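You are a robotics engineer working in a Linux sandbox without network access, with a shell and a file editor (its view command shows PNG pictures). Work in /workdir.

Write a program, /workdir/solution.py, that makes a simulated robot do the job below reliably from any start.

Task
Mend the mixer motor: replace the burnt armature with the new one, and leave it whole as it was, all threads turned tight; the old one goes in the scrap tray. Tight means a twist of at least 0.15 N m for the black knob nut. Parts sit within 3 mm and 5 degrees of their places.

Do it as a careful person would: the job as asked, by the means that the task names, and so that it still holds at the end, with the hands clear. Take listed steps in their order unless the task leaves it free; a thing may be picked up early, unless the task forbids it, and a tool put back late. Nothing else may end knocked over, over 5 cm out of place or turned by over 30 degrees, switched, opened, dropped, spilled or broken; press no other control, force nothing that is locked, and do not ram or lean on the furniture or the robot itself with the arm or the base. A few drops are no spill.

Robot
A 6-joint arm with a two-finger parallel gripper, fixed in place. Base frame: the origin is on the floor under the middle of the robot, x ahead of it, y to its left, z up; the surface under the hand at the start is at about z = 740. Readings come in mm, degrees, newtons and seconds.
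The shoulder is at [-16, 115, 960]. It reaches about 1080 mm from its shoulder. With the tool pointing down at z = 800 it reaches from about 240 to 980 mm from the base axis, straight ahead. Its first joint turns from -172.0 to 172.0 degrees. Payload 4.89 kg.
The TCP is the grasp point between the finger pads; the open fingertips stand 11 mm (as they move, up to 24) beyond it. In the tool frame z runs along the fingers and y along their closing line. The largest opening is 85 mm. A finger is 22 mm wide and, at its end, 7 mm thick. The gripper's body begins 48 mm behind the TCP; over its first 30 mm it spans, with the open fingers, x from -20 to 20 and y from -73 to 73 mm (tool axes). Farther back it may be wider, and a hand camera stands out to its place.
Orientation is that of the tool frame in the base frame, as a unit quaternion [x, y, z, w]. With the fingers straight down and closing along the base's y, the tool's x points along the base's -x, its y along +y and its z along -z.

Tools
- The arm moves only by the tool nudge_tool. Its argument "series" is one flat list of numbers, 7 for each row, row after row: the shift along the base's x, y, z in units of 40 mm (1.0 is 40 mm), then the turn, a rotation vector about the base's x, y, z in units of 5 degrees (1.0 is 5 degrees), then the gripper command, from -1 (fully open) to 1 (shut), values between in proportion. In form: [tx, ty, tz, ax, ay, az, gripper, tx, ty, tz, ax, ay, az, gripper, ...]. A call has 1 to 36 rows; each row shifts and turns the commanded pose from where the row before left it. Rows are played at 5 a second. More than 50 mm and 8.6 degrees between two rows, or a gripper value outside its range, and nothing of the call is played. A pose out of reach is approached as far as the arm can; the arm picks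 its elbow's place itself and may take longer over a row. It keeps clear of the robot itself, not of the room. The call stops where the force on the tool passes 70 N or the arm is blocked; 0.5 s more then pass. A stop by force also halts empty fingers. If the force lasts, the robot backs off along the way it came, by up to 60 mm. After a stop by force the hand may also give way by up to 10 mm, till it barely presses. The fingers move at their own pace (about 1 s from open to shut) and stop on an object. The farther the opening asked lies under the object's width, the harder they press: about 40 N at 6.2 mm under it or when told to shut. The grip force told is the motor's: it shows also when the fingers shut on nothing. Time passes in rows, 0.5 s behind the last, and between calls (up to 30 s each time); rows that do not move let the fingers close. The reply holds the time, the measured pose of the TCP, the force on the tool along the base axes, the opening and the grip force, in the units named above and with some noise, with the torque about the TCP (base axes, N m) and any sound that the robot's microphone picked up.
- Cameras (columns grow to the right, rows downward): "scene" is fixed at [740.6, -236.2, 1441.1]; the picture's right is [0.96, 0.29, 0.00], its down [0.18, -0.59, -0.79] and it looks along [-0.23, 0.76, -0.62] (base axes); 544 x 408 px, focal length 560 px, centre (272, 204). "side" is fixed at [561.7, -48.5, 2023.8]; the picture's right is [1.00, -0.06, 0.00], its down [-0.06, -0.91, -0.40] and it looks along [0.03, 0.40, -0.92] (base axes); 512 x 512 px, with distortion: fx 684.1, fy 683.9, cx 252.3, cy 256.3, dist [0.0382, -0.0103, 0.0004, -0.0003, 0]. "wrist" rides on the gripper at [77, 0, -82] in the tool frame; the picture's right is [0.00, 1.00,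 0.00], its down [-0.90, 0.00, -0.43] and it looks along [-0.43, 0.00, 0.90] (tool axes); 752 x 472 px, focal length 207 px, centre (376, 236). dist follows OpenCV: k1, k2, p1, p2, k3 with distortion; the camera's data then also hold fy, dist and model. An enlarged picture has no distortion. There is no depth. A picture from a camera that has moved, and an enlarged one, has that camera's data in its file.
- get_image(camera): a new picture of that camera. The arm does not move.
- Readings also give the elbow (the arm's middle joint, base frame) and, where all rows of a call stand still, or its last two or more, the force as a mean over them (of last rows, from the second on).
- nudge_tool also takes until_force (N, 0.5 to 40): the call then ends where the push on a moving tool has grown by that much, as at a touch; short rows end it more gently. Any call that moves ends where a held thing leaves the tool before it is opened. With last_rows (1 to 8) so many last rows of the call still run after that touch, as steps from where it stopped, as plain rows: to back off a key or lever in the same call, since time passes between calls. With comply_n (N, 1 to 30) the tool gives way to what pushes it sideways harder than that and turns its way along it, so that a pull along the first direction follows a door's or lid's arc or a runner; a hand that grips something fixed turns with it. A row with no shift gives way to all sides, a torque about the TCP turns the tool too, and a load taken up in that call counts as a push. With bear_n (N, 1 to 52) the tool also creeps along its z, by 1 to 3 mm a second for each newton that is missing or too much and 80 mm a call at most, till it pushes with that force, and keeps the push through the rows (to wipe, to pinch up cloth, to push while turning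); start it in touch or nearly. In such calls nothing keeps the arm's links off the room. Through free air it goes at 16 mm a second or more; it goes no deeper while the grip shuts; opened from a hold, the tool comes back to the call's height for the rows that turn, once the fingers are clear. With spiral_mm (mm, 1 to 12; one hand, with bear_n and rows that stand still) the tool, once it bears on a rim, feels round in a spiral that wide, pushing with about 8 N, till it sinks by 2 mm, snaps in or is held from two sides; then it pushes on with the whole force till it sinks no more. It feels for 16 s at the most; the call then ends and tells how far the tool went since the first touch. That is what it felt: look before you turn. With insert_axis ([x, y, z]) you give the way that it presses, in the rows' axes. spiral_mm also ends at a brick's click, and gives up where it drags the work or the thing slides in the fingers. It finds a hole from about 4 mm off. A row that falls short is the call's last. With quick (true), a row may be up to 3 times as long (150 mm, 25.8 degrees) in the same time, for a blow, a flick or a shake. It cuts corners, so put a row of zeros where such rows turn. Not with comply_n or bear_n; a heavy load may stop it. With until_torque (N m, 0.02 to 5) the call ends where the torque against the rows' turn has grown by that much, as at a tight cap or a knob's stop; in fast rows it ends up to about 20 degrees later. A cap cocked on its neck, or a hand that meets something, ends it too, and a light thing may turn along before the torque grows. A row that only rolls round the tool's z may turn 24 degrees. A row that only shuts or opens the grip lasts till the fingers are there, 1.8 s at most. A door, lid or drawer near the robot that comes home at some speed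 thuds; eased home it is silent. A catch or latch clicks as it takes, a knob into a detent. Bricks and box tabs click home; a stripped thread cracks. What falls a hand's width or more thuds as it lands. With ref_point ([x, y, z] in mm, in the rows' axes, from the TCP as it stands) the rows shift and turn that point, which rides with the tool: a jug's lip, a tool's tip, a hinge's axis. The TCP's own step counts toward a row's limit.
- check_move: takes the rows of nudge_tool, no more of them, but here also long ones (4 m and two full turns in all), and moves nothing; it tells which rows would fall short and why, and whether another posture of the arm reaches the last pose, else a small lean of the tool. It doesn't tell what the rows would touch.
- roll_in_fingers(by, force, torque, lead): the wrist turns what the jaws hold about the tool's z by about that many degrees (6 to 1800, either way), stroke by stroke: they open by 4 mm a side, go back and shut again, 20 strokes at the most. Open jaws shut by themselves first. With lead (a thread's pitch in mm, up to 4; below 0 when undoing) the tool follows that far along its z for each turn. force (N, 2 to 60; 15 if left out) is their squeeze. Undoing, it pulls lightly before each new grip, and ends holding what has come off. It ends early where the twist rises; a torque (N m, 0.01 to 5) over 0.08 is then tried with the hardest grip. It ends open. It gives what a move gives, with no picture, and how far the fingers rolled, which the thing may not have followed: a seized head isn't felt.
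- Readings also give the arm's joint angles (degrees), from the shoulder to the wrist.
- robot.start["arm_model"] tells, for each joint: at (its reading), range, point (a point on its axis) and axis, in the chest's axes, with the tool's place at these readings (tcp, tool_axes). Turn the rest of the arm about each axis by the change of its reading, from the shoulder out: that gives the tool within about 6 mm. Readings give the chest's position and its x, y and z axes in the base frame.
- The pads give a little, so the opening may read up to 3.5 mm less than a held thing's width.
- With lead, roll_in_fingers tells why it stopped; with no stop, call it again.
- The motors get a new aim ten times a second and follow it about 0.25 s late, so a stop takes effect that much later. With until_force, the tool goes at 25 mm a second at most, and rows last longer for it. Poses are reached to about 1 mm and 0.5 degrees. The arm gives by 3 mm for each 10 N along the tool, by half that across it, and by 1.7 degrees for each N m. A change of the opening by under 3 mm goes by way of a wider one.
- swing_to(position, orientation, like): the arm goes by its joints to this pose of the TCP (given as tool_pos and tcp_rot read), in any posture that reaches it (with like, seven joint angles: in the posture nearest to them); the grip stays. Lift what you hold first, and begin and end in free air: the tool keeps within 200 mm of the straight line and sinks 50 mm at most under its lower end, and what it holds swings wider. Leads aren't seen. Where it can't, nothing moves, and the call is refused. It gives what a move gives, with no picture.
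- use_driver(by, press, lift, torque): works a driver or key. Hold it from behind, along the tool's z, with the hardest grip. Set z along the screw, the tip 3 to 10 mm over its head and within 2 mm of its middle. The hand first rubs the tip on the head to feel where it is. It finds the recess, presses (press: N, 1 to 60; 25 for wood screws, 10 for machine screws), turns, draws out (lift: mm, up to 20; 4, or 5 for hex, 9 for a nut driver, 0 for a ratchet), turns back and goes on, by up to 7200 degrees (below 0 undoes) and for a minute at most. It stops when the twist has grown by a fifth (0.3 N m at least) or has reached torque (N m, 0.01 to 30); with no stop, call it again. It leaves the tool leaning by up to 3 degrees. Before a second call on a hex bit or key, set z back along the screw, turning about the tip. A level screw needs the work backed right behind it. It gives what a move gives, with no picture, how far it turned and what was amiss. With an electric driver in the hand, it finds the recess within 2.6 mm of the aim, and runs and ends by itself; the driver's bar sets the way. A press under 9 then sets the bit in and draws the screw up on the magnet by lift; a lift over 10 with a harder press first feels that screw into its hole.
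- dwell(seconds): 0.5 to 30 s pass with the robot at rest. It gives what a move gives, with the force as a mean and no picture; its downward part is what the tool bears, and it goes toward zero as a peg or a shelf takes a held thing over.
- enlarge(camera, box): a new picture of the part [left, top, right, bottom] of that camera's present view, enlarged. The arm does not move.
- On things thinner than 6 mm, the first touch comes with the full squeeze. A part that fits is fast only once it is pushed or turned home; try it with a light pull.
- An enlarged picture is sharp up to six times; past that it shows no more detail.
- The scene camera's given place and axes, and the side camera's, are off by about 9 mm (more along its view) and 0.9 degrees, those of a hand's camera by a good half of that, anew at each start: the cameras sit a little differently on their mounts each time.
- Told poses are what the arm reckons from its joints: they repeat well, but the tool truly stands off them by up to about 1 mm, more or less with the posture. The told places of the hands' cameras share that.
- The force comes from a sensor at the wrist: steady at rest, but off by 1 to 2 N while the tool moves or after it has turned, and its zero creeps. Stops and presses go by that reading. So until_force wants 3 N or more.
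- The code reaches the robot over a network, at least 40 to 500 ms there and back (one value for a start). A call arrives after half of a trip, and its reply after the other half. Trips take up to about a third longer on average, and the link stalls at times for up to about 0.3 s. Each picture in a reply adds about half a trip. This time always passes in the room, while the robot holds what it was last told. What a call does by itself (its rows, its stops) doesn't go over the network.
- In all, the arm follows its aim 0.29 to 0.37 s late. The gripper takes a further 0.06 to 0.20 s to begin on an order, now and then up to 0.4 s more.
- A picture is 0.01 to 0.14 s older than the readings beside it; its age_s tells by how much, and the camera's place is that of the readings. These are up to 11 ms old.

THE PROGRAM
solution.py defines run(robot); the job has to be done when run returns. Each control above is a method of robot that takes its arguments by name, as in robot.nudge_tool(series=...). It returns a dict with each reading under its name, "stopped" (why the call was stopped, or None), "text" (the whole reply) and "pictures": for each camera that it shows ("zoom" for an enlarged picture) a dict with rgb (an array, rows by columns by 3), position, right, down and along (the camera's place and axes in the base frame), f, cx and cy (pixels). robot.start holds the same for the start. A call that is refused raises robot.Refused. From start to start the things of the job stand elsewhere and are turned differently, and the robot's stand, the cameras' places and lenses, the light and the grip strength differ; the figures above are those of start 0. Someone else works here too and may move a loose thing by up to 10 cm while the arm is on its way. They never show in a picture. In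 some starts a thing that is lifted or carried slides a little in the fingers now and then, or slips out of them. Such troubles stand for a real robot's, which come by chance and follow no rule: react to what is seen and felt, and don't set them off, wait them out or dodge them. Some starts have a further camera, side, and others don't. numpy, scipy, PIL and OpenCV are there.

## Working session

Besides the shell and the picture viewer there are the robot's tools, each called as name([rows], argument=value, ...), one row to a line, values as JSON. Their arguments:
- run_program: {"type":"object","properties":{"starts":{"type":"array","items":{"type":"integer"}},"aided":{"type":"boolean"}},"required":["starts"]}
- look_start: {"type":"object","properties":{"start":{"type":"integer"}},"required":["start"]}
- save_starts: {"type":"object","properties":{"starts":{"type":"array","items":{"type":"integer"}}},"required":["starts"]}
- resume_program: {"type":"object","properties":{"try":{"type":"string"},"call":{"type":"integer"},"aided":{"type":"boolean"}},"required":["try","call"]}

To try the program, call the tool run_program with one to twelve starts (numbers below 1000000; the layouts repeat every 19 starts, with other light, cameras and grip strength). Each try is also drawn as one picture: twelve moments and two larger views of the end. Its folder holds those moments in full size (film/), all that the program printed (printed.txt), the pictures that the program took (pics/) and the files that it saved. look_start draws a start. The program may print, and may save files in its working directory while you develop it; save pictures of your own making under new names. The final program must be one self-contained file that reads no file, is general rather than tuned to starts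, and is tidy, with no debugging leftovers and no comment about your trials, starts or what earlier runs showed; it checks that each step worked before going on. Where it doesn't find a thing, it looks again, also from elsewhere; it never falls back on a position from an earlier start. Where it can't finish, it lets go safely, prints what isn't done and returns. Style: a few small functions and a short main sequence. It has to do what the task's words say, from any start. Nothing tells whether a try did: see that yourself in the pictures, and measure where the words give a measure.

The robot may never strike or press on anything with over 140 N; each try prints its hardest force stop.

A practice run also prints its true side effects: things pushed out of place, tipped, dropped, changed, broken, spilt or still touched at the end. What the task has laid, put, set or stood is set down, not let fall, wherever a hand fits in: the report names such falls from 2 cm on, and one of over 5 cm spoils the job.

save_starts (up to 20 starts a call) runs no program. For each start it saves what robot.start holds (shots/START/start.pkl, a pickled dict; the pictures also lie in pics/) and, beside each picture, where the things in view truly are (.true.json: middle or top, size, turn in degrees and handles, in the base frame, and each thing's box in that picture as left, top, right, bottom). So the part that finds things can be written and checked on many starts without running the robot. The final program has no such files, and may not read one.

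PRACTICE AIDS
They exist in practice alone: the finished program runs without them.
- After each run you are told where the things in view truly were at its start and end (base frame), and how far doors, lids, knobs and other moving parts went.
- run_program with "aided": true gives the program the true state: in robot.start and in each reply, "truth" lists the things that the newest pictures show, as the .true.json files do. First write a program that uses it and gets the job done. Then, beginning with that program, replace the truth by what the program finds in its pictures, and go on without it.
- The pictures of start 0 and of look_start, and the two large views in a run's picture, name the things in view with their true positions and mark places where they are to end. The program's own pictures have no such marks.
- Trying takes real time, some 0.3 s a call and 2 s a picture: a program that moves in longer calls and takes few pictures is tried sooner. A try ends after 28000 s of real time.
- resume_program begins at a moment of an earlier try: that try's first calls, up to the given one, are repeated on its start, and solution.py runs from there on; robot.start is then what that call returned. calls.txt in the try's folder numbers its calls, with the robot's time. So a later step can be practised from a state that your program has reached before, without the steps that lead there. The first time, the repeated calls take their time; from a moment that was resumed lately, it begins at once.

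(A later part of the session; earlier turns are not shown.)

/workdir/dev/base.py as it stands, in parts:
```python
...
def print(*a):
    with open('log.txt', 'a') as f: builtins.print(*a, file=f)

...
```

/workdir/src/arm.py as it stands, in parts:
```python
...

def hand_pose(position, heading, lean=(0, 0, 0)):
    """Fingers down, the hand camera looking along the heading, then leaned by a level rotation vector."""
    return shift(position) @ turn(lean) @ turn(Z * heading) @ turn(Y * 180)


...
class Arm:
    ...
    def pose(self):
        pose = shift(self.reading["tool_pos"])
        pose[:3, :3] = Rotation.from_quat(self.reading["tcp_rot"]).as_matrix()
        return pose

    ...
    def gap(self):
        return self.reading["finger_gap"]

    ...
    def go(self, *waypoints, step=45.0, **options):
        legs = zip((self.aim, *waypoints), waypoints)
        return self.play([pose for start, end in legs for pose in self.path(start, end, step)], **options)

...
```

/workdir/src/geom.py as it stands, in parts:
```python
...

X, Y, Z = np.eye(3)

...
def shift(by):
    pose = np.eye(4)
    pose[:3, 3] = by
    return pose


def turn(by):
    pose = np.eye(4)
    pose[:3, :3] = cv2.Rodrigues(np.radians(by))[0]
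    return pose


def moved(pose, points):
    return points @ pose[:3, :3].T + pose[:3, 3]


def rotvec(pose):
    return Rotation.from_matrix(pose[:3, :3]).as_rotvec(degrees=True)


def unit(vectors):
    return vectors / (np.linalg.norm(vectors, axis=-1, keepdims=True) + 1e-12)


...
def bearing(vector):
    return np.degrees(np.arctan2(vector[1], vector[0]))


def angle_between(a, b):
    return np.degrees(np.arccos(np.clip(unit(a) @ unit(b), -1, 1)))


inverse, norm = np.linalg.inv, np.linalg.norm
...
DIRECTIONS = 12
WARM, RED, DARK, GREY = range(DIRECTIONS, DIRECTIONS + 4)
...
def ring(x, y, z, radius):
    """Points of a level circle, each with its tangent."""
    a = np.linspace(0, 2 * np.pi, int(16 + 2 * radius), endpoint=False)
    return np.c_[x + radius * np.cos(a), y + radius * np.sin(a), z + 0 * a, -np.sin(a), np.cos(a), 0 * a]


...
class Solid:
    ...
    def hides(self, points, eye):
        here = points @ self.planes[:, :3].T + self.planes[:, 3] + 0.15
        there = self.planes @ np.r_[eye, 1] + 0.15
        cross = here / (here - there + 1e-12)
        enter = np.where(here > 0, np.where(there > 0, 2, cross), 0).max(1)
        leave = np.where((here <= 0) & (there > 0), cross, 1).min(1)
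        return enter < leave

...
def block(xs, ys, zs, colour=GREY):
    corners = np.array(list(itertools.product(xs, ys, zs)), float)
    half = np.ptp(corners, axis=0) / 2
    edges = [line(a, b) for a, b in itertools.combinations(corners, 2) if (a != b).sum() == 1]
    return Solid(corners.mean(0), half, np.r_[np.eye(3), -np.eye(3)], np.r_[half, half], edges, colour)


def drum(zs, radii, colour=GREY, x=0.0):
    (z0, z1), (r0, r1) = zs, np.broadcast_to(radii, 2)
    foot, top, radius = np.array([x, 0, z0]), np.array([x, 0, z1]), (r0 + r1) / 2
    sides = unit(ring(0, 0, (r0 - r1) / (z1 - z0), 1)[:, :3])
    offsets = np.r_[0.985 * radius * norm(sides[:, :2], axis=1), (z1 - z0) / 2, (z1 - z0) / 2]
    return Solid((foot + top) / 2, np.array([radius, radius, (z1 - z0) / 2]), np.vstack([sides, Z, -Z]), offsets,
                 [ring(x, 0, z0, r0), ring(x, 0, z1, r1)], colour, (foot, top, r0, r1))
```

View /tmp/b.png

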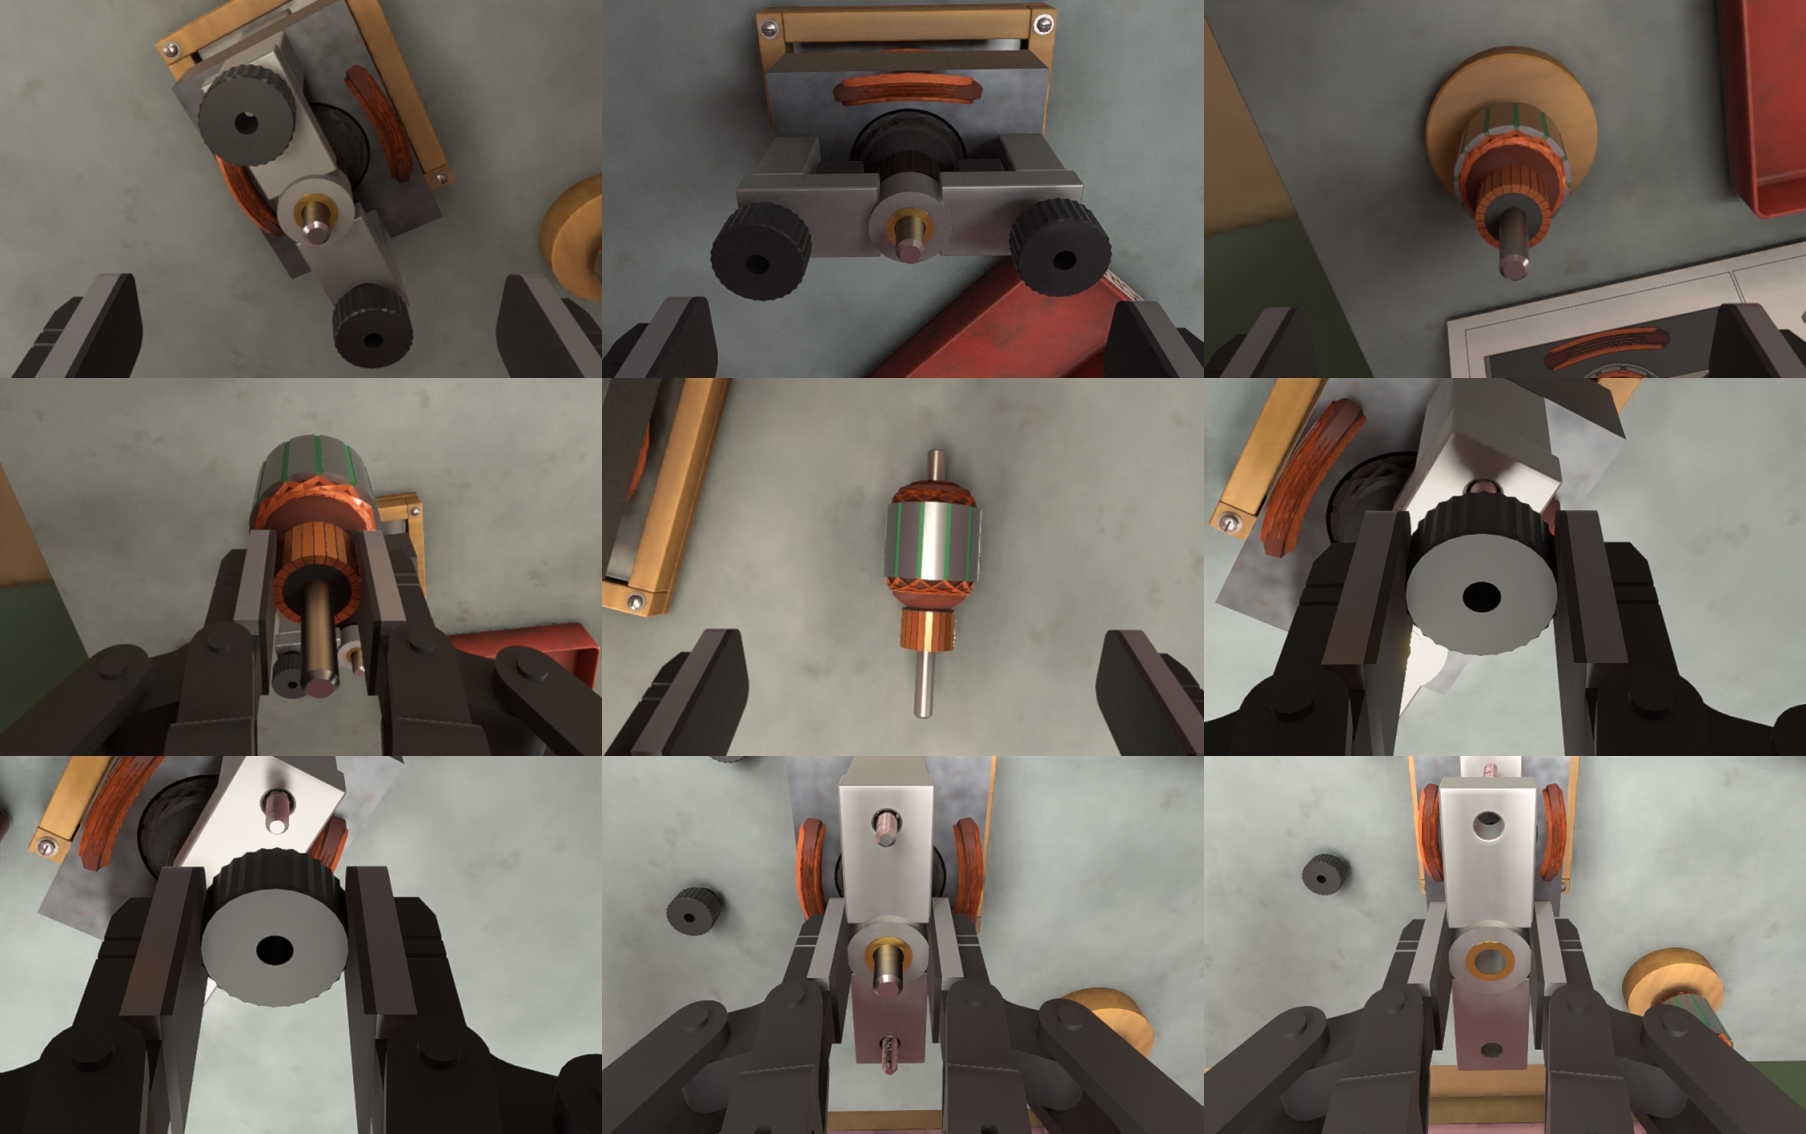

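```bash
cd /workdir && cat > src/things.py <<'EOF'


class Thing:
    """Solids with further edges (marks). The fingers take it by the width that it has from a height (hold) up;
    rests are the tilts in which it can lie, each with the height of its origin."""

    def __init__(self, name, solids, marks=(), round=False, hold=None, width=None, rests=((0, 0),), pose=np.eye(4)):
        self.name, self.solids, self.marks, self.round = name, solids, list(marks), round
        self.hold, self.width, self.rests, self.pose = hold, width, rests, pose
        self.skin = np.vstack([solid.skin for solid in solids])
        self.colours = np.concatenate([[solid.colour] * len(solid.skin) for solid in solids])
        self.centre = Z * (self.skin[:, 2].min() + self.skin[:, 2].max()) / 2
        self.radius = norm(self.skin - self.centre, axis=1).max()

    @property
    def middle(self):
        return moved(self.pose, self.centre)

    def outline(self, eye):
        edges = np.vstack([solid.outline(moved(inverse(self.pose), eye)) for solid in self.solids] + self.marks)
        return np.c_[moved(self.pose, edges[:, :3]), edges[:, 3:] @ self.pose[:3, :3].T]

    def distance(self, points):
        points = moved(inverse(self.pose), points)
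        return np.min([solid.distance(points) for solid in self.solids], axis=0)


def in_sight(points, eye, things):
    seen = np.ones(len(points), bool)
    for thing in things:
        local = moved(inverse(thing.pose), np.vstack([points, eye]))
        for solid in thing.solids:
            seen[seen] = ~solid.hides(local[:-1][seen], local[-1])
    return seen


def pair(xs, ys, zs, colour=GREY):
    """A block and its twin, half a turn away."""
    return [block(np.multiply(xs, side), np.multiply(ys, side), zs, colour) for side in (1, -1)]


def walls(x, y, thickness, height, colour):
    return (pair((-x, x), (y - thickness, y), (0, height), colour)
            + pair((x - thickness, x), (-y, y), (0, height), colour))


def make_frame():
    return Thing("motor frame", walls(62, 48, 11.5, 20, WARM) + [block((-48, 48), (-35, 35), (36, 66))]
                 + pair((32.5, 48), (-12, 12), (10, 98)) + [drum((98, 117), 2.4, x=x) for x in STUDS],
                 [ring(0, 0, 66, 21.6)])


def make_bridge():
    return Thing("bearing bridge", pair((9, 49.8), (-11.9, 11.9), (14, 24)) + [drum((14, 27), 12)]
                 + pair((14.7, 30.7), (-7, 7), (0, 14), DARK),
                 [ring(0, 0, 27, 7), ring(0, 0, 27, 4.45)] + [ring(x, 0, 24, 3.6) for x in STUDS],
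                 hold=10, width=24, rests=((0, 0), (90, 12), (180, 27)))


def make_nut():
    return Thing("knob nut", [drum((0, 8.5), 7, DARK), drum((8.5, 20), 12.3, DARK)],
                 [ring(0, 0, z, 2.95) for z in (0, 20)],
                 round=True, hold=4, width=24, rests=((0, 0), (90, 12), (180, 20)))


def make_armature(name, copper):
    return Thing(name, [drum((0, 112.8), 4), drum((112.8, 114), (4, 2.8)), drum((17, 26), (16, 18.7), copper),
                        drum((26, 56), 20.5), drum((56, 61), 18.7, copper), drum((61, 69), (18.7, 11.3), copper),
                        drum((69, 85), 11.4, copper)], [ring(0, 0, 85, 8.86)],
                 round=True, hold=69.5, width=22.8, rests=((0, 0), (90, 20)))


def make_hand(pose, gap):
    tip, pad = np.interp(gap, [0, 24, 50, 70, 85], [24, 23.7, 20.8, 16, 11]), gap / 2
    return Thing("hand", pair((-11, 11), (pad, pad + 7), (tip - 42, tip))
                 + pair((-8, 8), (pad + 7, pad + 14), (tip - 42, tip - 5))
                 + pair((-19, 19), (pad + 2, pad + 30), (tip - 75, tip - 42))
                 + [block((-20, 20), (-65, 65), (-80, -42)), drum((-200, -78), 45),
                    block((55, 100), (-23, 23), (-115, -72))], pose=pose)
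EOF
cat > src/vision.py <<'EOF'


# ---------------------------------------------------------------- seeing

class View:
    """A picture from a camera that is mounted on a carrier; the hand hides a part of it."""

    def __init__(self, picture, carrier, mount, hand):
        self.rgb, self.f = picture["rgb"].astype(np.float32), picture["f"]
        self.centre, self.size = np.array([picture["cx"], picture["cy"]]) - 0.5, np.array(self.rgb.shape[1::-1])
        self.carrier, self.mount, self.hand = carrier, mount, hand
        tone = cv2.GaussianBlur(16 * np.sqrt(self.rgb), (0, 0), 0.8)
        dx, dy = cv2.Sobel(tone, -1, 1, 0) / 8, cv2.Sobel(tone, -1, 0, 1) / 8
        self.grain = np.dstack([(dy * dy - dx * dx).sum(2), (-2 * dx * dy).sum(2)])

    @property
    def pose(self):
        return self.carrier @ self.mount

    def pixels(self, points):
        seen = moved(inverse(self.pose), points)
        return seen[..., :2] / np.maximum(seen[..., 2:], 1) * self.f + self.centre

    def scale(self, point):
        """Pixels for each mm at this point."""
        return self.f / max(moved(inverse(self.pose), point)[2], 30)

    def shows(self, points, things):
        inside = (abs(self.pixels(points) - self.size / 2) < self.size / 2 - 3).all(1)
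        return inside & in_sight(points, self.pose[:3, 3], [self.hand, *things])

    def evidence(self, slack):
        """Maps of how well each pixel, give or take the slack, suits each edge direction and each colour."""
        power = norm(self.grain, axis=2) + 1e-6
        strength, spot = np.clip((np.sqrt(power) - 3) / 8, 0, 1), np.ones((int(slack / 2) * 2 + 1,) * 2, np.uint8)
        edges = [np.clip(self.grain @ np.float32([np.cos(a), np.sin(a)]) / power, 0, 1) ** 4 * strength
                 for a in np.arange(DIRECTIONS) * 2 * np.pi / DIRECTIONS]
        edges = np.dstack([cv2.GaussianBlur(cv2.dilate(edge, spot), (0, 0), slack / 3) for edge in edges])
        r, g, b = cv2.split(cv2.GaussianBlur(self.rgb, (0, 0), 1) + 1)
        ruddy, yellowness = (r > 1.5 * b) & (r > 1.15 * g), (g - b) / np.maximum(r - b, 1)
        dark = (r < 0.6 * np.percentile(g, 70)) & ~ruddy
        maps = np.dstack([edges - edges.mean(2, keepdims=True), ruddy & (yellowness > 0.3),
                          ruddy & (yellowness < 0.3), dark])
        for solid in self.hand.solids:
            corners = np.clip(self.pixels(moved(self.hand.pose, solid.edges[:, :3])), -9999, 9999).astype(np.int32)
            maps[cv2.fillConvexPoly(np.zeros(r.shape, np.uint8), cv2.convexHull(corners), 1) > 0] = 0
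        maps[[0, -1]] = maps[:, [0, -1]] = 0
        return maps

    def read(self, maps, points, channels):
        u, v = np.moveaxis(np.clip(self.pixels(points) + 0.5, 0, self.size - 1).astype(int), -1, 0)
        return maps[v, u, channels]

    def tangents(self, edges):
        return unit(self.pixels(edges[:, :3] + 0.1 * edges[:, 3:]) - self.pixels(edges[:, :3]))

    def match(self, edges, reach):
        """For each point of the edges: how far across it the picture has a like edge, and how strong that is."""
        (tu, tv), steps = self.tangents(edges).T[:, :, None], np.arange(-reach - 1, reach + 1.1, 0.5)
        u, v = self.pixels(edges[:, :3]).T[:, :, None]
        grain = cv2.remap(self.grain, np.float32(u + steps * tv), np.float32(v - steps * tu), cv2.INTER_CUBIC)
        along = grain[..., 0] * (tu * tu - tv * tv) + grain[..., 1] * 2 * tu * tv
        profile = np.sqrt(np.maximum(3 * along - 2 * norm(grain, axis=2), 0))
        before, here, after = profile[:, :-2], profile[:, 1:-1], profile[:, 2:]
        strength = ((here > before) & (here >= after)) * np.clip((here - 2) / 10, 0, 1)
        best = np.arange(len(edges)), (strength * np.exp(-1.5 * (steps[1:-1] / reach) ** 2)).argmax(1)
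        between = (after - before)[best] / np.maximum((2 * here - before - after)[best], 1e-6)
        return steps[1:-1][best[1]] + 0.25 * np.clip(between, -1, 1), strength[best]


def put(things, pose):
    """Move things as one, so that the first of them has this pose."""
    move = pose @ inverse(things[0].pose)
    for thing in things:
        thing.pose = move @ thing.pose


def grid(half, step, a=X, b=Y):
    ticks = np.arange(-int(half / step), int(half / step) + 1) * step
    points = (ticks[:, None, None] * a + ticks[:, None] * b).reshape(-1, 3)
    return points[norm(points, axis=1) <= half]


def search(things, view, poses, offsets, step):
    """Poses for the first of the things out of all poses at all offsets, the best looking first."""
    maps, found = view.evidence(max(2, step * view.scale(poses[0][:3, 3]))), []
    for pose in poses:
        move = pose @ inverse(things[0].pose)
        eye = moved(inverse(move), view.pose[:3, 3])
        edges = np.vstack([thing.outline(eye) for thing in things])
        edges = edges[::len(edges) // 350 + 1]
        edges = edges[in_sight(edges[:, :3], eye, things)]
        edges = np.c_[moved(move, edges[:, :3]), edges[:, 3:] @ move[:3, :3].T]
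        directions = np.round(bearing(view.tangents(edges).T) * DIRECTIONS / 180).astype(int) % DIRECTIONS
        rating = view.read(maps, edges[:, :3] + offsets[:, None], directions).mean(1)
        skin = np.vstack([np.c_[moved(thing.pose, thing.skin), thing.colours] for thing in things])
        skin = skin[(skin[:, 3] != GREY) & in_sight(skin[:, :3], eye, things)]
        skin = skin[::len(skin) // 50 + 1]
        colours = view.read(maps, moved(move, skin[:, :3]) + offsets[:, None], skin[:, 3].astype(int))
        rating += 0.3 * colours.sum(1) / (len(skin) + 5)
        for _ in range(3):
            best = rating.argmax()
            found.append((rating[best], shift(offsets[best]) @ pose))
            rating[norm(offsets - offsets[best], axis=1) < 3 * step] = -1
    return sorted(found, key=lambda entry: -entry[0])


def seen_edges(things, view, others):
    edges = np.vstack([thing.outline(view.pose[:3, 3]) for thing in things])
    return edges[view.shows(edges[:, :3], [*things, *others])]


def fit(things, views, others, freedom, axes=np.eye(4), reach=10, mount_freedom=(0,) * 6):
    """Move the things as one, and the camera on its mount, till their edges lie on those of the pictures.
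    A freedom tells how far the three shifts and the three turns may roughly go."""
    stiffness, total = 1 / (np.r_[freedom, mount_freedom] + 1e-4) ** 2, np.zeros(12)
    for reach in np.geomspace(reach, 2, 10):
        pivot = shift(things[0].middle - axes[:3, 3]) @ axes
        matrix, vector = np.diag(stiffness), -stiffness * total
        for view in views:
            edges = seen_edges(things, view, others)
            if len(edges) < 10:
                continue
            points, across = edges[:, :3], view.tangents(edges)[:, ::-1] * [1, -1]
            offsets, strengths = view.match(edges, reach)
            pull = ((view.pixels(points + 0.1 * np.eye(3)[:, None]) - view.pixels(points)) * across).sum(2).T / 0.1
            slopes = np.hstack([sign * part @ frame[:3, :3] for sign, frame in ((1, pivot), (-1, view.pose))
                                for part in (pull, np.radians(np.cross(points - frame[:3, 3], pull)))])
            weighted = slopes.T * 0.2 * strengths / (1 + (3 * offsets / reach) ** 2)
            matrix, vector = matrix + weighted @ slopes, vector + weighted @ offsets
        step = np.linalg.solve(matrix, vector)
        total += step
        put(things, pivot @ shift(step[:3]) @ turn(step[3:6]) @ inverse(pivot) @ things[0].pose)
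        views[0].mount[:] = views[0].mount @ shift(step[6:9]) @ turn(step[9:])


def likeness(things, view, others):
    """The share of the things' edges that the picture bears out; what is hidden counts a little against it."""
    edges, eye = seen_edges(things, view, others), view.pose[:3, 3]
    if len(edges) < 10:
        return 0
    whole = in_sight(np.vstack([thing.outline(eye)[:, :3] for thing in things]), eye, things).sum()
    offsets, strengths = view.match(edges, np.clip(0.5 * view.scale(things[0].middle), 1, 3))
    return np.minimum(3 * strengths, 1).sum() / (0.7 * len(edges) + 0.3 * whole)
EOF
sed -i 's/^X, Y, Z = np.eye(3)$/X, Y, Z = np.eye(3)\nTABLE = 740.0\nSTUDS = (40, -40)/' src/geom.py
cat > dev/lib.py <<'EOF'
import pickle, glob, json, time, sys, os
for f in ('geom','things','arm','vision'): exec(open(f'/workdir/src/{f}.py').read())
np.set_printoptions(precision=2, suppress=True, linewidth=200)
def campose(p):
    C = shift(p['position']); C[:3,:3] = Rotation.from_matrix(np.c_[p['right'], p['down'], p['along']]).as_matrix(); return C
def toolpose(s):
    T = shift(s['tool_pos']); T[:3,:3] = Rotation.from_quat(s['tcp_rot']).as_matrix(); return T
NOM = shift([76.9, 0, -81.5]) @ turn(Z * 90) @ turn(X * -25.5)
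def load(f, mount=None):
    d = pickle.load(open(f,'rb')); p = d['pic']; s = d['state']
    if 'rgb' not in p: p['rgb'] = cv2.imdecode(p['png'],1)
    hand = make_hand(toolpose(s), s['finger_gap'])
    if 'wrist' in f: hand.solids = hand.solids[:-2]
    v = View(p, campose(p), np.eye(4) if mount is None else mount, hand); v.tag = d.get('tag'); v.truth = d.get('truth'); v.tool = toolpose(s); v.d = d
    return v
def truth(tr, name):
    return [t for t in tr if t['name']==name]
def draw(v, things, others=(), text='', colour=(0,255,0), im=None):
    if im is None: im = v.rgb[:,:,::-1].astype(np.uint8).copy()
    for a in v.pixels(seen_edges(things, v, others)[:,:3]): cv2.circle(im,(int(a[0]*16),int(a[1]*16)),14,colour,-1,cv2.LINE_AA,4)
    cv2.putText(im,text,(5,22),0,.7,(0,255,255),2); return im
def sheet(ims, f='/tmp/b.png', cols=3, k=.75):
    ims=[cv2.resize(i,(int(752*k),int(472*k)),interpolation=cv2.INTER_AREA) for i in ims]; ims+=[ims[0]*0]*(-len(ims)%cols)
    cv2.imwrite(f,np.vstack([np.hstack(ims[i:i+cols]) for i in range(0,len(ims),cols)]))
def motor():
    m=[make_frame(), make_bridge(), make_nut(), make_nut(), make_armature('old',DARK)]
    for t,p in zip(m[1:],([0,0,84],[40,0,108],[-40,0,108],[0,0,10])): t.pose=shift(p)
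    return m
def supply():
    s=[Thing('stand',[drum((0,18),36,WARM)],round=True), make_armature('new',RED)]; s[1].pose=shift(6*Z); return s
def tray(): return [Thing('tray', walls(84,46.5,2,29.5,RED)+[block((-84,84),(-46.5,46.5),(0,3),RED)])]
EOF
cat > dev/t1.py <<'EOF'
exec(open('/workdir/dev/lib.py').read())
for s in sorted(map(int,os.listdir('/workdir/shots'))):
    st=pickle.load(open(f'/workdir/shots/{s}/start.pkl','rb')); p=st['pictures']['scene']; tr=json.load(open(f'/workdir/shots/{s}/pics/000_scene.true.json'))['things']
    v=View(p,campose(p),np.eye(4),make_hand(toolpose(st),85)); C=v.pose
    c=C[:3,3]+C[:3,2]*(TABLE-C[2,3])/C[2,2]; out=[]; t0=time.time()
    for g,name,yaws in ((motor(),'mixer motor frame',range(0,180,12)),(tray(),'scrap tray',range(0,180,10)),(supply(),'new armature',[0])):
        r=search(g,v,[shift(c)@turn(Z*y) for y in yaws],grid(500,7),7)
        t=np.array(truth(tr,name)[0]['centre'])[:2]
        bad=[a for a,b in r if norm(b[:2,3]-r[0][1][:2,3])>60]
        out.append(f'{(r[0][1][:2,3]-t).round()} {r[0][0]:.2f}/{bad[0] if bad else 0:.2f} d{norm(t-c[:2]):.0f}')
    print(s,*out,'%.1fs'%(time.time()-t0),sep=' | ')
EOF
python dev/t1.py
```

```text
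0 | [13. 31.] 0.51/0.19 d291 | [12. 36.] 0.67/0.32 d172 | [23. 33.] 0.48/0.19 d418 | 8.8sTraceback (most recent call last):
  File "/workdir/dev/t1.py", line 8, in <module>
    t=np.array(truth(tr,name)[0]['centre'])[:2]
               ~~~~~~~~~~~~~~^^^
IndexError: list index out of range
```

```bash
cd /workdir && sed -i "s/'mixer motor frame',range/'bearing bridge',range/; s/tr=json.load(open(f'\/workdir\/shots\/{s}\/pics\/000_scene.true.json'))\['things'\]/tr=sum([json.load(open(f))['things'] for f in glob.glob(f'\/workdir\/shots\/{s}\/pics\/*.true.json')],[])/; s/grid(500,7)/grid(600,7)/" dev/t1.py && python dev/t1.py
```

```text
0 | [13. 31.] 0.51/0.19 d291 | [12. 36.] 0.67/0.33 d172 | [23. 33.] 0.48/0.21 d418 | 12.7sTraceback (most recent call last):
  File "/workdir/dev/t1.py", line 8, in <module>
    t=np.array(truth(tr,name)[0]['centre'])[:2]
               ~~~~~~~~~~~~~~^^^
IndexError: list index out of range
```

```bash
cd /workdir && python - <<'EOF'
import json,glob,collections
c=collections.Counter(t['name'] for f in glob.glob('shots/*/pics/000_scene.true.json') for t in json.load(open(f))['things']); print(c)
EOF
cat truth_table.py | head -20
```

```text
Counter({'black knob nut': 38, 'new armature': 19, 'bearing bridge': 19, 'burnt armature': 19, 'mixer scrap': 19, 'mixer motor frame': 12, 'thumb nut': 10, 'lock nut': 7, 'canopy': 4, 'scrap tray': 3, 'armature stand': 2, 'leaflet': 1})
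import pickle,json,glob,sys
for i in range(19):
    s=pickle.load(open(f'shots/{i}/start.pkl','rb'))
    print('---',i,s['tool_pos'],s['tcp_rot'],s['chest position'],s['joint angles'],list(s['pictures']), s['pictures']['scene']['position'])
    seen={}
    for f in glob.glob(f'shots/{i}/pics/*.true.json'):
        for t in json.load(open(f))['things']:
            k=(t['name'],str(t.get('centre',t.get('top'))))
            seen.setdefault(k,[t,[]])[1].append(f.split('_')[-1][:2])
    for k in sorted(seen):
        t,c=seen[k]; print('   ',k,t['size'],t['yaw'],t.get('foot_top_z'),c)
```

```bash
cd /workdir && cat >> dev/lib.py <<'EOF'
def at(tr,name,i=0):
    t=truth(tr,name); return np.array(t[i].get('centre',t[i].get('top'))) if t else np.full(3,np.nan)
EOF
sed -i "s/np.array(truth(tr,name)\[0\]\['centre'\])/at(tr,name)/; s/'scrap tray'/'mixer scrap'/" dev/t1.py && python dev/t1.py
```

```text
0 | [13. 31.] 0.51/0.19 d291 | [12. 36.] 0.67/0.33 d172 | [23. 33.] 0.48/0.21 d418 | 12.9s
1 | [6. 5.] 0.44/0.22 d218 | [ 4. 11.] 0.67/0.31 d64 | [3. 9.] 0.48/0.21 d316 | 12.6s
2 | [ 2. 12.] 0.49/0.35 d194 | [ 2. 21.] 0.70/0.27 d303 | [ 3. 20.] 0.56/0.21 d68 | 12.2s
3 | [  8. -22.] 0.46/0.20 d262 | [ 13. -35.] 0.64/0.33 d216 | [  7. -30.] 0.42/0.22 d360 | 12.3s
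4 | [4. 9.] 0.52/0.36 d155 | [2. 8.] 0.72/0.32 d272 | [-1.  8.] 0.53/0.26 d57 | 12.7s
5 | [11.  6.] 0.49/0.35 d239 | [12. 10.] 0.73/0.36 d228 | [8. 8.] 0.54/0.25 d115 | 12.5s
6 | [-5.  2.] 0.46/0.21 d340 | [-6.  8.] 0.68/0.29 d208 | [-3.  4.] 0.46/0.22 d466 | 12.0s
7 | [15.  9.] 0.50/0.28 d75 | [ 8. 10.] 0.65/0.38 d114 | [11. 16.] 0.50/0.24 d277 | 12.7s
8 | [-13.   4.] 0.44/0.32 d152 | [-5.  3.] 0.60/0.33 d291 | [-21.   3.] 0.47/0.20 d164 | 12.2s
9 | [27. 10.] 0.43/0.32 d239 | [21.  9.] 0.66/0.29 d295 | [30.  6.] 0.30/0.21 d95 | 12.5s
10 | [-30.   1.] 0.43/0.39 d273 | [-32.  -6.] 0.64/0.36 d276 | [-39.   6.] 0.44/0.21 d53 | 12.6s
11 | [-7. -4.] 0.41/0.26 d414 | [ -3. -10.] 0.55/0.37 d318 | [-10.  -6.] 0.47/0.24 d532 | 12.5s
12 | [2. 8.] 0.51/0.20 d267 | [-1.  8.] 0.73/0.50 d102 | [0. 6.] 0.50/0.23 d358 | 12.5s
13 | [-3.  5.] 0.46/0.27 d154 | [-9.  5.] 0.72/0.33 d75 | [-6.  4.] 0.55/0.21 d171 | 12.8s
14 | [-8. -7.] 0.45/0.16 d393 | [-8. -7.] 0.56/0.33 d191 | [-8. -1.] 0.52/0.23 d417 | 12.8s
15 | [-11.  13.] 0.46/0.25 d257 | [-13.  15.] 0.59/0.36 d272 | [-20.  16.] 0.50/0.21 d111 | 12.9s
16 | [20.  1.] 0.44/0.34 d206 | [17.  3.] 0.54/0.31 d370 | [29. -2.] 0.41/0.20 d29 | 12.9s
17 | [-3. -2.] 0.43/0.35 d149 | [ -0. -12.] 0.64/0.41 d306 | [-5. -7.] 0.50/0.23 d151 | 12.6s
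18 | [11. 11.] 0.51/0.23 d170 | [10. 14.] 0.67/0.30 d129 | [7. 9.] 0.51/0.24 d355 | 12.2s
```

```bash
cd /workdir && cat > dev/t2.py <<'EOF'
exec(open('/workdir/dev/lib.py').read())
rng=np.random.default_rng(1); ims=[]; cal={}
for s in (1,2,3,4,5,6,8,9,11,12,13,17):
    K=np.eye(4); V=[load(f,K) for f in sorted(glob.glob(f'/workdir/runs/008_start{s}/z*wrist.pkl'))[:6]]
    tr=sum([v.truth for v in V],[]); T=lambda tag:[v for v in V if v.tag==tag]
    m=motor(); v=T('over')[0]; t=at(tr,'bearing bridge'); c=np.r_[t[:2]+rng.uniform(-30,30,2),TABLE]; t0=time.time()
    r=search(m,v,[shift(c)@turn(Z*y) for y in range(0,180,8)],grid(90,4),4); put(m,r[0][1]); fit(m,[v],[],(5,5,0,0,0,5),reach=5); l0=likeness(m,v,[]); e0=m[0].pose[:2,3]-t[:2]
    fit(m,[v]+T('motor'),[],(9,9,0,0,0,5),reach=30,mount_freedom=(6,6,6,.7,.7,.7)); e1=m[0].pose[:2,3]-t[:2]
    fit(m,[v]+T('motor'),[],(9,9,0,0,0,5),reach=8,mount_freedom=(6,6,6,.7,.7,.7))
    L=np.array([likeness(m,w,[]) for w in [v]+T('motor')])
    g=supply(); w=T('new')[0]; t2=at(tr,'new armature')
    r2=search(g,w,[shift(np.r_[t2[:2]+3,TABLE])],grid(30,2),2); put(g,r2[0][1]); fit(g,[w],[],(5,5,0,0,0,0),reach=8)
    print(s,'%.2f %.2f'%(r[0][0],l0),e0,e1,m[0].pose[:2,3]-t[:2],'%.1f'%bearing(m[0].pose[:3,0]),L,K[:3,3],rotvec(K),'new',g[0].pose[:2,3]-t2[:2],'%.2f'%likeness(g,w,[]),'%.1fs'%(time.time()-t0))
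    cal[s]=(K,m[0].pose,g[0].pose)
    if s in (1,6,11): ims+=[draw(T('motor')[0],m),draw(T('motor')[1],m),draw(w,g)]
pickle.dump(cal,open('/tmp/cal.pkl','wb')); sheet(ims)
EOF
python dev/t2.py
```

```text
1 0.59 0.71 [-2.36  5.96] [-1.39  4.48] [-1.42  4.69] 134.9 [0.77 0.38 0.84 0.16] [ 0.72  2.37 -5.89] [ 0.18 -0.41 -0.16] new [-0.84  4.54] 0.86 3.2s
2 0.53 0.85 [ 4.14 -0.39] [ 1.05 -0.06] [ 0.94 -0.08] 134.6 [0.86 0.85 0.86 0.85] [ 2.18 -2.06 -3.63] [-0.15  0.09  0.07] new [-0.11  0.71] 0.89 3.1s
3 0.56 0.72 [0.87 3.07] [-0.46 -0.15] [-0.47 -0.16] 135.6 [0.75 0.84 0.82 0.82] [-1.24  1.19 -4.48] [ 0.55 -0.14  0.08] new [-0.32 -0.56] 0.85 3.1s
4 0.53 0.76 [3.55 2.79] [1.03 0.22] [1.03 0.21] 134.7 [0.82 0.87 0.85 0.84] [ 1.08  2.53 -4.08] [ 0.97 -0.29  0.05] new [ 0.75 -0.77] 0.88 3.1s
5 0.52 0.82 [-6.75 -0.87] [-5.98 -0.15] [-6.  -0.2] 135.1 [0.83 0.21 0.8  0.24] [ 0.33 -3.07  4.22] [-0.59 -0.07  0.04] new [-5.65  0.8 ] 0.88 3.2s
6 0.57 0.82 [-0.2 -4.1] [-0.47 -0.74] [-0.46 -0.74] 134.7 [0.82 0.86 0.83 0.83] [ 2.25 -0.82  2.88] [-0.37  0.05  0.39] new [-0.56  0.  ] 0.87 3.1s
8 0.56 0.75 [ 1.97 -2.78] [ 0.56 -0.63] [ 0.56 -0.63] 134.6 [0.8  0.82 0.82 0.84] [ 1.57  1.69 -5.15] [-0.08  0.21  0.1 ] new [ 0.6  -0.21] 0.81 3.0s
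9 0.58 0.76 [-0.86  0.85] [0.55 0.32] [0.55 0.31] 135.1 [0.79 0.8  0.82 0.8 ] [ 0.85 -3.73  5.84] [-0.5  -0.42 -0.37] new [-0.25 -0.22] 0.89 3.1s
11 0.53 0.79 [0.12 3.44] [-0.02  1.25] [-0.02  1.24] 134.1 [0.81 0.81 0.83 0.8 ] [-1.35 -3.5   5.61] [-0.08 -0.1   0.19] new [0.59 1.3 ] 0.86 3.2s
12 0.49 0.76 [-1.52 -6.44] [-0.53 -5.84] [-0.52 -6.01] 134.0 [0.77 0.18 0.79 0.2 ] [-1.64 -0.61  5.11] [-0.05  0.2   0.15] new [-1.85 -7.06] 0.63 3.0s
13 0.54 0.83 [-0.38  5.07] [-0.04  3.57] [-0.01  3.39] 134.8 [0.82 0.26 0.84 0.17] [-0.37  0.2  -1.3 ] [ 0.1  -0.2  -0.14] new [0.5  3.04] 0.90 3.1s
17 0.51 0.79 [-7.24  2.39] [-7.05  0.64] [-7.23  0.57] 135.7 [0.79 0.17 0.78 0.36] [-0.42 -1.89  1.97] [ 0.02 -0.15 -0.2 ] new [-7.58  0.57] 0.85 3.1s
```

View /tmp/b.png

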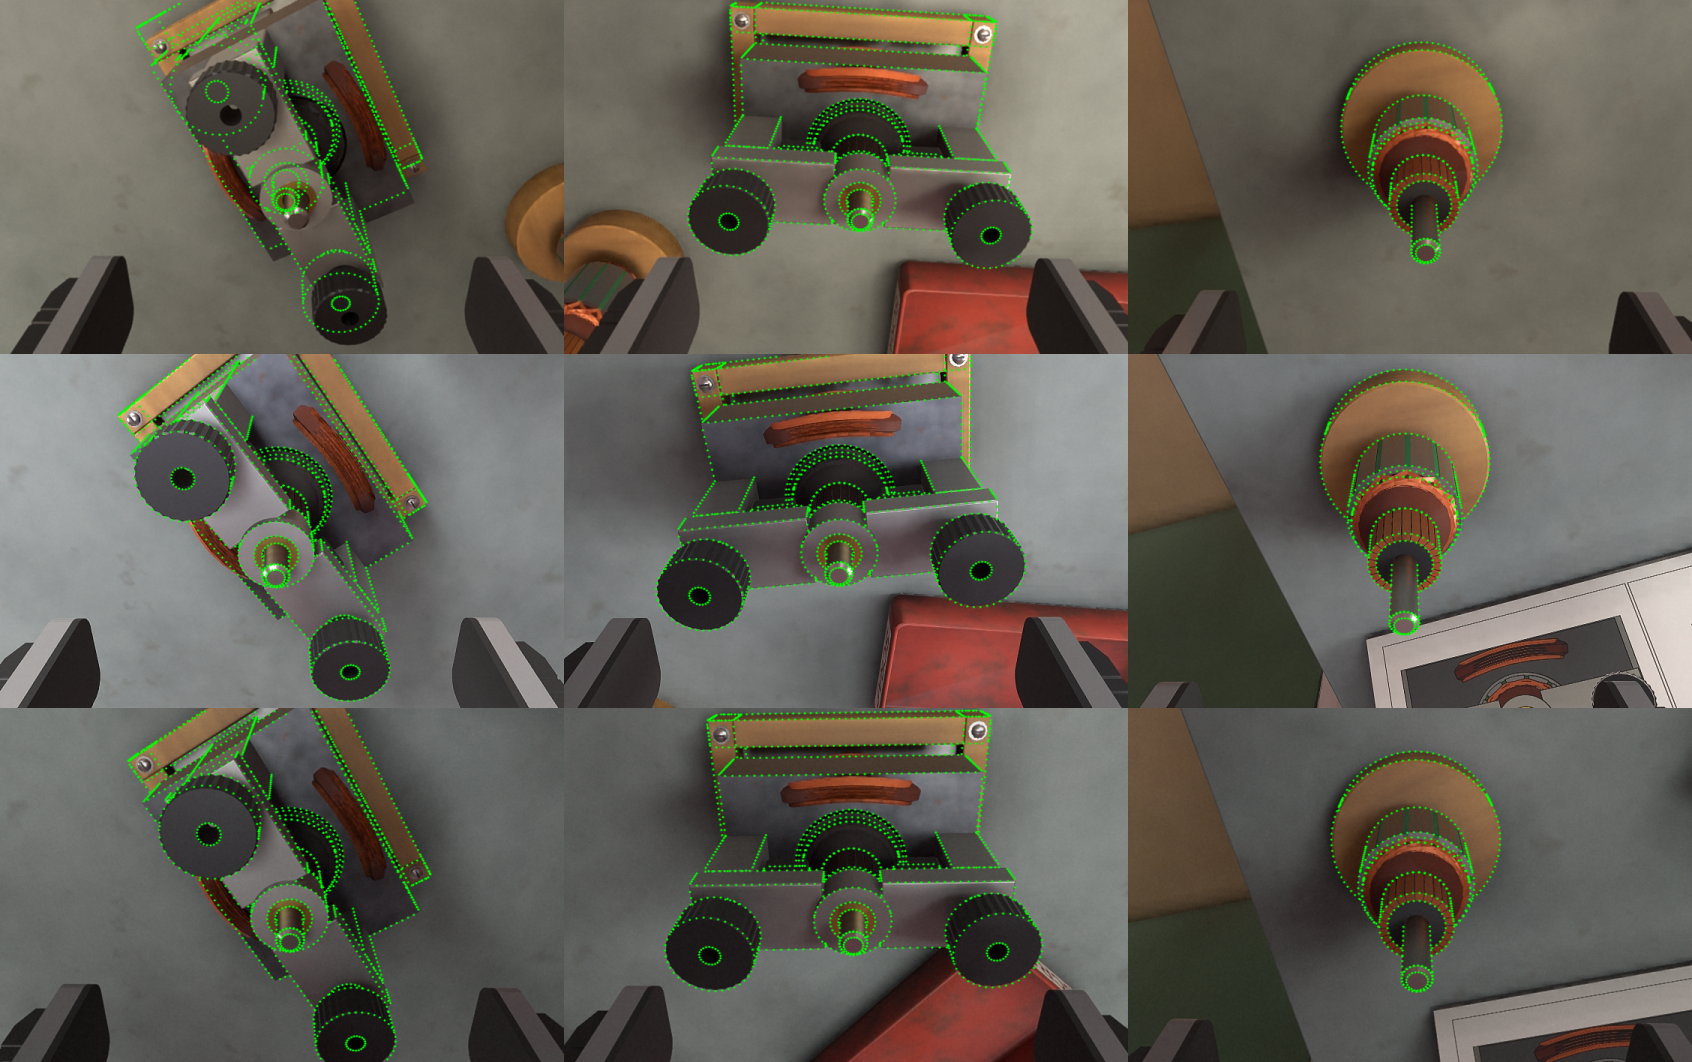

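```bash
cd /workdir && cat >> src/vision.py <<'EOF'


def calibrate(things, views):
    """Find the things and the camera's true mount from views spread evenly round them."""
    guess = things[0].pose
    places = np.array([search(things, view, [guess], grid(22, 1.2), 1.2)[0][1][:3, 3] for view in views])
    put(things, shift(places.mean(0) - guess[:3, 3]) @ guess)
    errors = [(places.mean(0) - place) @ view.pose[:3, :3] for place, view in zip(places, views)]
    views[0].mount[:] = views[0].mount @ shift(np.mean(errors, axis=0))
    for reach in (24, 10):
        fit(things, views, [], (5, 5, 0, 0, 0, 5), reach=reach, mount_freedom=(6, 6, 6, 0.7, 0.7, 0.7))
    return min(likeness(things, view, []) for view in views)
EOF
python - <<'EOF'
s=open('/workdir/dev/t2.py').read()
a=s.index("    fit(m,[v]+T('motor')"); b=s.index("    L=np")
s=s[:a]+"    calibrate(m,T('motor')); e1=''\n"+s[b:]
open('/workdir/dev/t2.py','w').write(s)
EOF
python dev/t2.py
cat > dev/t3.py <<'EOF'
exec(open('/workdir/dev/lib.py').read())
cal=pickle.load(open('/tmp/cal.pkl','rb')); ims=[]
for s in (1,2,3,4,5,6,8,9,11,12,13,17):
    K=cal[s][0]; out=[]
    for f in sorted(glob.glob(f'/workdir/runs/008_start{s}/z*wrist.pkl'))[6:]:
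        v=load(f,K)
        if v.tag!='held' or v.d['state']['finger_gap']<15: continue
        a=make_armature('new',RED); T=v.tool; t0=time.time()
        poses=[T@shift(16*Z)@turn(Y*(180+al))@shift(-77*Z) for al in range(-30,100,4)]
        r=search([a],v,poses,grid(14,1,T[:3,0],T[:3,2]),1); best=[]
        for sc,p in r[:3]:
            a.pose=p; fit([a],[v],[],(3,.5,3,1,5,1),axes=T,reach=10); best.append((likeness([a],v,[]),a.pose))
        l,a.pose=max(best,key=lambda b:b[0]); t=truth(v.truth,'new armature')[0]
        out.append('%.2f %s %.1f'%(l,(a.middle-t['centre']).round(1),angle_between(Z,a.pose[:3,2])-t['tilt']))
        if s in (3,8): ims.append(draw(v,[a],text=out[-1]))
    print(s,*out,'%.1fs'%(time.time()-t0),sep=' | ')
sheet(ims[::2][:9])
EOF
python dev/t3.py
```

```text
1 0.59 0.71 [-2.36  5.96]  [-0.5   0.64] 135.0 [0.77 0.82 0.82 0.8 ] [-3.36 -0.05 -6.96] [ 0.11 -0.28 -0.18] new [-0.64  0.16] 0.86 3.2s
2 0.53 0.85 [ 4.14 -0.39]  [ 0.94 -0.08] 134.5 [0.85 0.85 0.86 0.85] [ 2.26 -2.02 -3.62] [-0.14  0.07  0.2 ] new [-0.12  0.72] 0.89 3.2s
3 0.56 0.72 [0.87 3.07]  [-0.47 -0.15] 135.6 [0.75 0.84 0.82 0.82] [-1.23  1.24 -4.46] [ 0.57 -0.15  0.05] new [-0.33 -0.57] 0.84 3.0s
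4 0.53 0.76 [3.55 2.79]  [1.02 0.22] 134.6 [0.82 0.86 0.85 0.83] [ 1.16  2.66 -4.02] [ 1.01 -0.31  0.08] new [ 0.74 -0.78] 0.88 3.2s
5 0.52 0.82 [-6.75 -0.87]  [ 0.   -0.13] 135.6 [0.82 0.83 0.78 0.84] [-4.62  0.54  6.27] [-0.57  0.15 -0.27] new [ 0.06 -0.39] 0.87 3.1s
6 0.57 0.82 [-0.2 -4.1]  [-0.45 -0.74] 134.9 [0.81 0.85 0.83 0.83] [ 1.95 -0.63  2.97] [-0.3   0.15  0.24] new [-0.55 -0.03] 0.87 3.1s
8 0.56 0.75 [ 1.97 -2.78]  [ 0.57 -0.64] 134.7 [0.8  0.82 0.82 0.84] [ 1.38  1.84 -5.08] [-0.02  0.27  0.06] new [ 0.59 -0.22] 0.80 3.0s
9 0.58 0.76 [-0.86  0.85]  [0.55 0.33] 135.1 [0.8  0.81 0.81 0.8 ] [ 0.76 -3.49  5.94] [-0.41 -0.39 -0.43] new [-0.28 -0.24] 0.88 2.7s
11 0.53 0.79 [0.12 3.44]  [-0.03  1.24] 134.1 [0.81 0.81 0.83 0.8 ] [-1.39 -3.52  5.61] [-0.08 -0.09  0.18] new [0.59 1.3 ] 0.86 2.5s
12 0.49 0.76 [-1.52 -6.44]  [0.6  0.18] 134.3 [0.79 0.81 0.8  0.81] [1.56 4.63 7.55] [ 0.04  0.16 -0.04] new [ 0.28 -0.33] 0.83 2.4s
13 0.54 0.83 [-0.38  5.07]  [ 0.17 -0.47] 134.4 [0.82 0.85 0.83 0.85] [-3.11 -1.49 -2.11] [ 0.16 -0.36  0.32] new [ 0.62 -0.82] 0.91 2.5s
17 0.51 0.79 [-7.24  2.39]  [-0.73 -0.55] 135.5 [0.79 0.83 0.78 0.84] [-5.86  1.46  3.57] [ 0.06 -0.18 -0.02] new [-1.03 -0.77] 0.88 2.4s
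1 | 0.83 [-0.2  0.4 -0. ] 0.3 | 0.82 [-0.4  0.6  0.3] 0.3 | 0.84 [-0.3  0.5 -0.2] 0.3 | 0.81 [-0.2  0.6  0. ] -0.4 | 0.66 [-0.9  0.7 -1.7] -1.1 | 0.5s
2 | 0.85 [ 0.2  0.1 -0. ] -0.3 | 0.84 [ 0.2 -0.2  0.1] -0.4 | 0.88 [-0.3  0.1  0.1] -0.0 | 0.84 [0.6 0.8 0.3] 0.0 | 0.75 [-0.3  0.  -0.2] -0.3 | 0.76 [-0.5 -0.   0.9] 0.1 | 0.79 [ 1.   0.2 -0.4] 0.7 | 0.79 [0.9 0.  0.5] 0.4 | 0.5s
3 | 0.81 [-0.2  0.  -0.1] 0.3 | 0.82 [-0.1 -0.3 -0.5] 0.2 | 0.59 [ 0.3 -0.2 -8.9] 1.4 | 0.80 [-0.5 -0.7 -0.7] -0.2 | 0.73 [ 0.2 -0.1 -0.3] -0.1 | 0.72 [-0.4  0.1 -0. ] 0.0 | 0.77 [ 0.  -0.2 -0.2] 0.9 | 0.78 [0.  0.  0.1] 0.5 | 0.5s
4 | 0.82 [ 0.7 -0.7 -0.5] -0.2 | 0.79 [ 1.  -0.3  0.2] -0.1 | 0.86 [ 0.7  0.3 -0.6] -0.1 | 0.84 [ 1.1 -0.2 -0.5] -0.1 | 0.72 [ 0.6  0.7 -1.1] -0.5 | 0.79 [ 0.4  0.3 -0.9] -0.5 | 0.78 [ 0.8  1.  -0. ] 1.0 | 0.76 [-0.2 -0.   0.3] 0.7 | 0.5s
5 | 0.83 [ 0.3 -0.5 -0.1] 0.2 | 0.84 [-0.3 -0.1 -0.2] 0.1 | 0.85 [ 0.3 -0.2 -0.2] -0.3 | 0.64 [ 0.8 -0.6 -8.9] 2.4 | 0.75 [ 0.  -0.6 -0. ] -0.1 | 0.75 [ 0.3 -0.1 -1.4] -0.8 | 0.75 [0.3 0.  0.1] 1.0 | 0.74 [0.5 0.2 0.1] 0.8 | 0.5s
6 | 0.82 [0.  0.2 0. ] 0.2 | 0.83 [-0.3  0.2 -0. ] -0.7 | 0.72 [-0.5 -0.1 -6.2] 2.4 | 0.82 [-0.3 -0.1  0.2] 0.3 | 0.74 [-0.3 -0.7 -0.1] 0.4 | 0.68 [-1.3  0.8 -4.4] -3.8 | 0.76 [-0.2 -0.1 -0.4] -0.1 | 0.78 [-0.9 -0.2  0.5] -0.2 | 0.5s
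8 | 0.79 [ 0.7 -1.1 -0.5] 0.4 | 0.83 [ 0.5 -0.5 -0.1] 0.3 | 0.82 [ 0.6 -0.5 -0.3] -0.3 | 0.81 [-0.1 -0.5 -0.4] -0.3 | 0.75 [ 0.2 -0.8  0. ] -0.2 | 0.71 [ 0.2 -0.2 -1.1] -0.8 | 0.76 [ 0.1 -0.7  0.2] 1.1 | 0.73 [-0.4  0.2  0.2] 0.6 | 0.5s
9 | 0.83 [ 0.4  0.4 -0.5] 0.4 | 0.82 [ 0.4 -0.3  0.4] 0.3 | 0.82 [ 0.3 -0.1 -0.2] 0.0 | 0.83 [-0.1 -0.  -0.3] 0.3 | 0.68 [ 0.5  0.8 -1.4] -1.4 | 0.76 [-0.3 -0.2  0.6] 0.4 | 0.73 [0.5 0.3 0.3] -0.3 | 0.72 [0.8 0.5 0.6] -0.4 | 0.6s
11 | 0.64 [ 2.3  1.9 -2.6] 2.0 | 0.80 [0.1 1.1 0.2] 0.2 | 0.74 [ 0.7  0.8 -2.2] 0.9 | 0.82 [-0.2  1.2 -0.6] 0.3 | 0.73 [-0.2  1.6 -1.9] -0.8 | 0.75 [-0.2  1.1 -0.2] 0.1 | 0.76 [0.1 1.  0.7] 0.7 | 0.75 [0.  0.8 0.6] -0.5 | 0.7s
12 | 0.78 [ 1.  -0.2 -0.1] 0.3 | 0.82 [0.6 0.7 0.4] -0.7 | 0.83 [ 0.7 -0.6 -0.3] 0.7 | 0.80 [ 0.7 -0.9 -0.2] 0.4 | 0.68 [ 0.3 -0.7 -0. ] 0.8 | 0.76 [ 0.7 -0.2 -1.1] -0.6 | 0.76 [-0.3  0.2  0.7] 0.5 | 0.71 [0.1 0.3 0.2] -0.6 | 0.6s
13 | 0.85 [ 0.1 -1.   0.3] -0.4 | 0.85 [ 0.3 -0.5 -0.1] -0.4 | 0.85 [-0.3 -0.3 -0.2] 0.0 | 0.85 [-0.4 -0.9 -0.3] 0.1 | 0.71 [-0.1 -0.4  0.4] 0.4 | 0.72 [-0.7 -0.6  0.1] -0.3 | 0.71 [-0.5 -0.7  0.4] 0.6 | 0.71 [-0.6 -1.2  0.4] 0.6 | 0.6s
17 | 0.86 [-1.  -0.1 -0.8] 0.3 | 0.83 [ 0.2 -0.5 -0.6] 0.3 | 0.81 [-0.6 -0.1  0.2] -0.1 | 0.82 [-1.1 -0.1 -0.8] -0.0 | 0.74 [-0.6  0.3 -0.3] 0.2 | 0.70 [-0.3  0.5 -0.4] 0.2 | 0.71 [-0.9  0.4 -0.8] 0.4 | 0.71 [ 0.  -0.2 -0.4] 0.2 | 0.6s
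```

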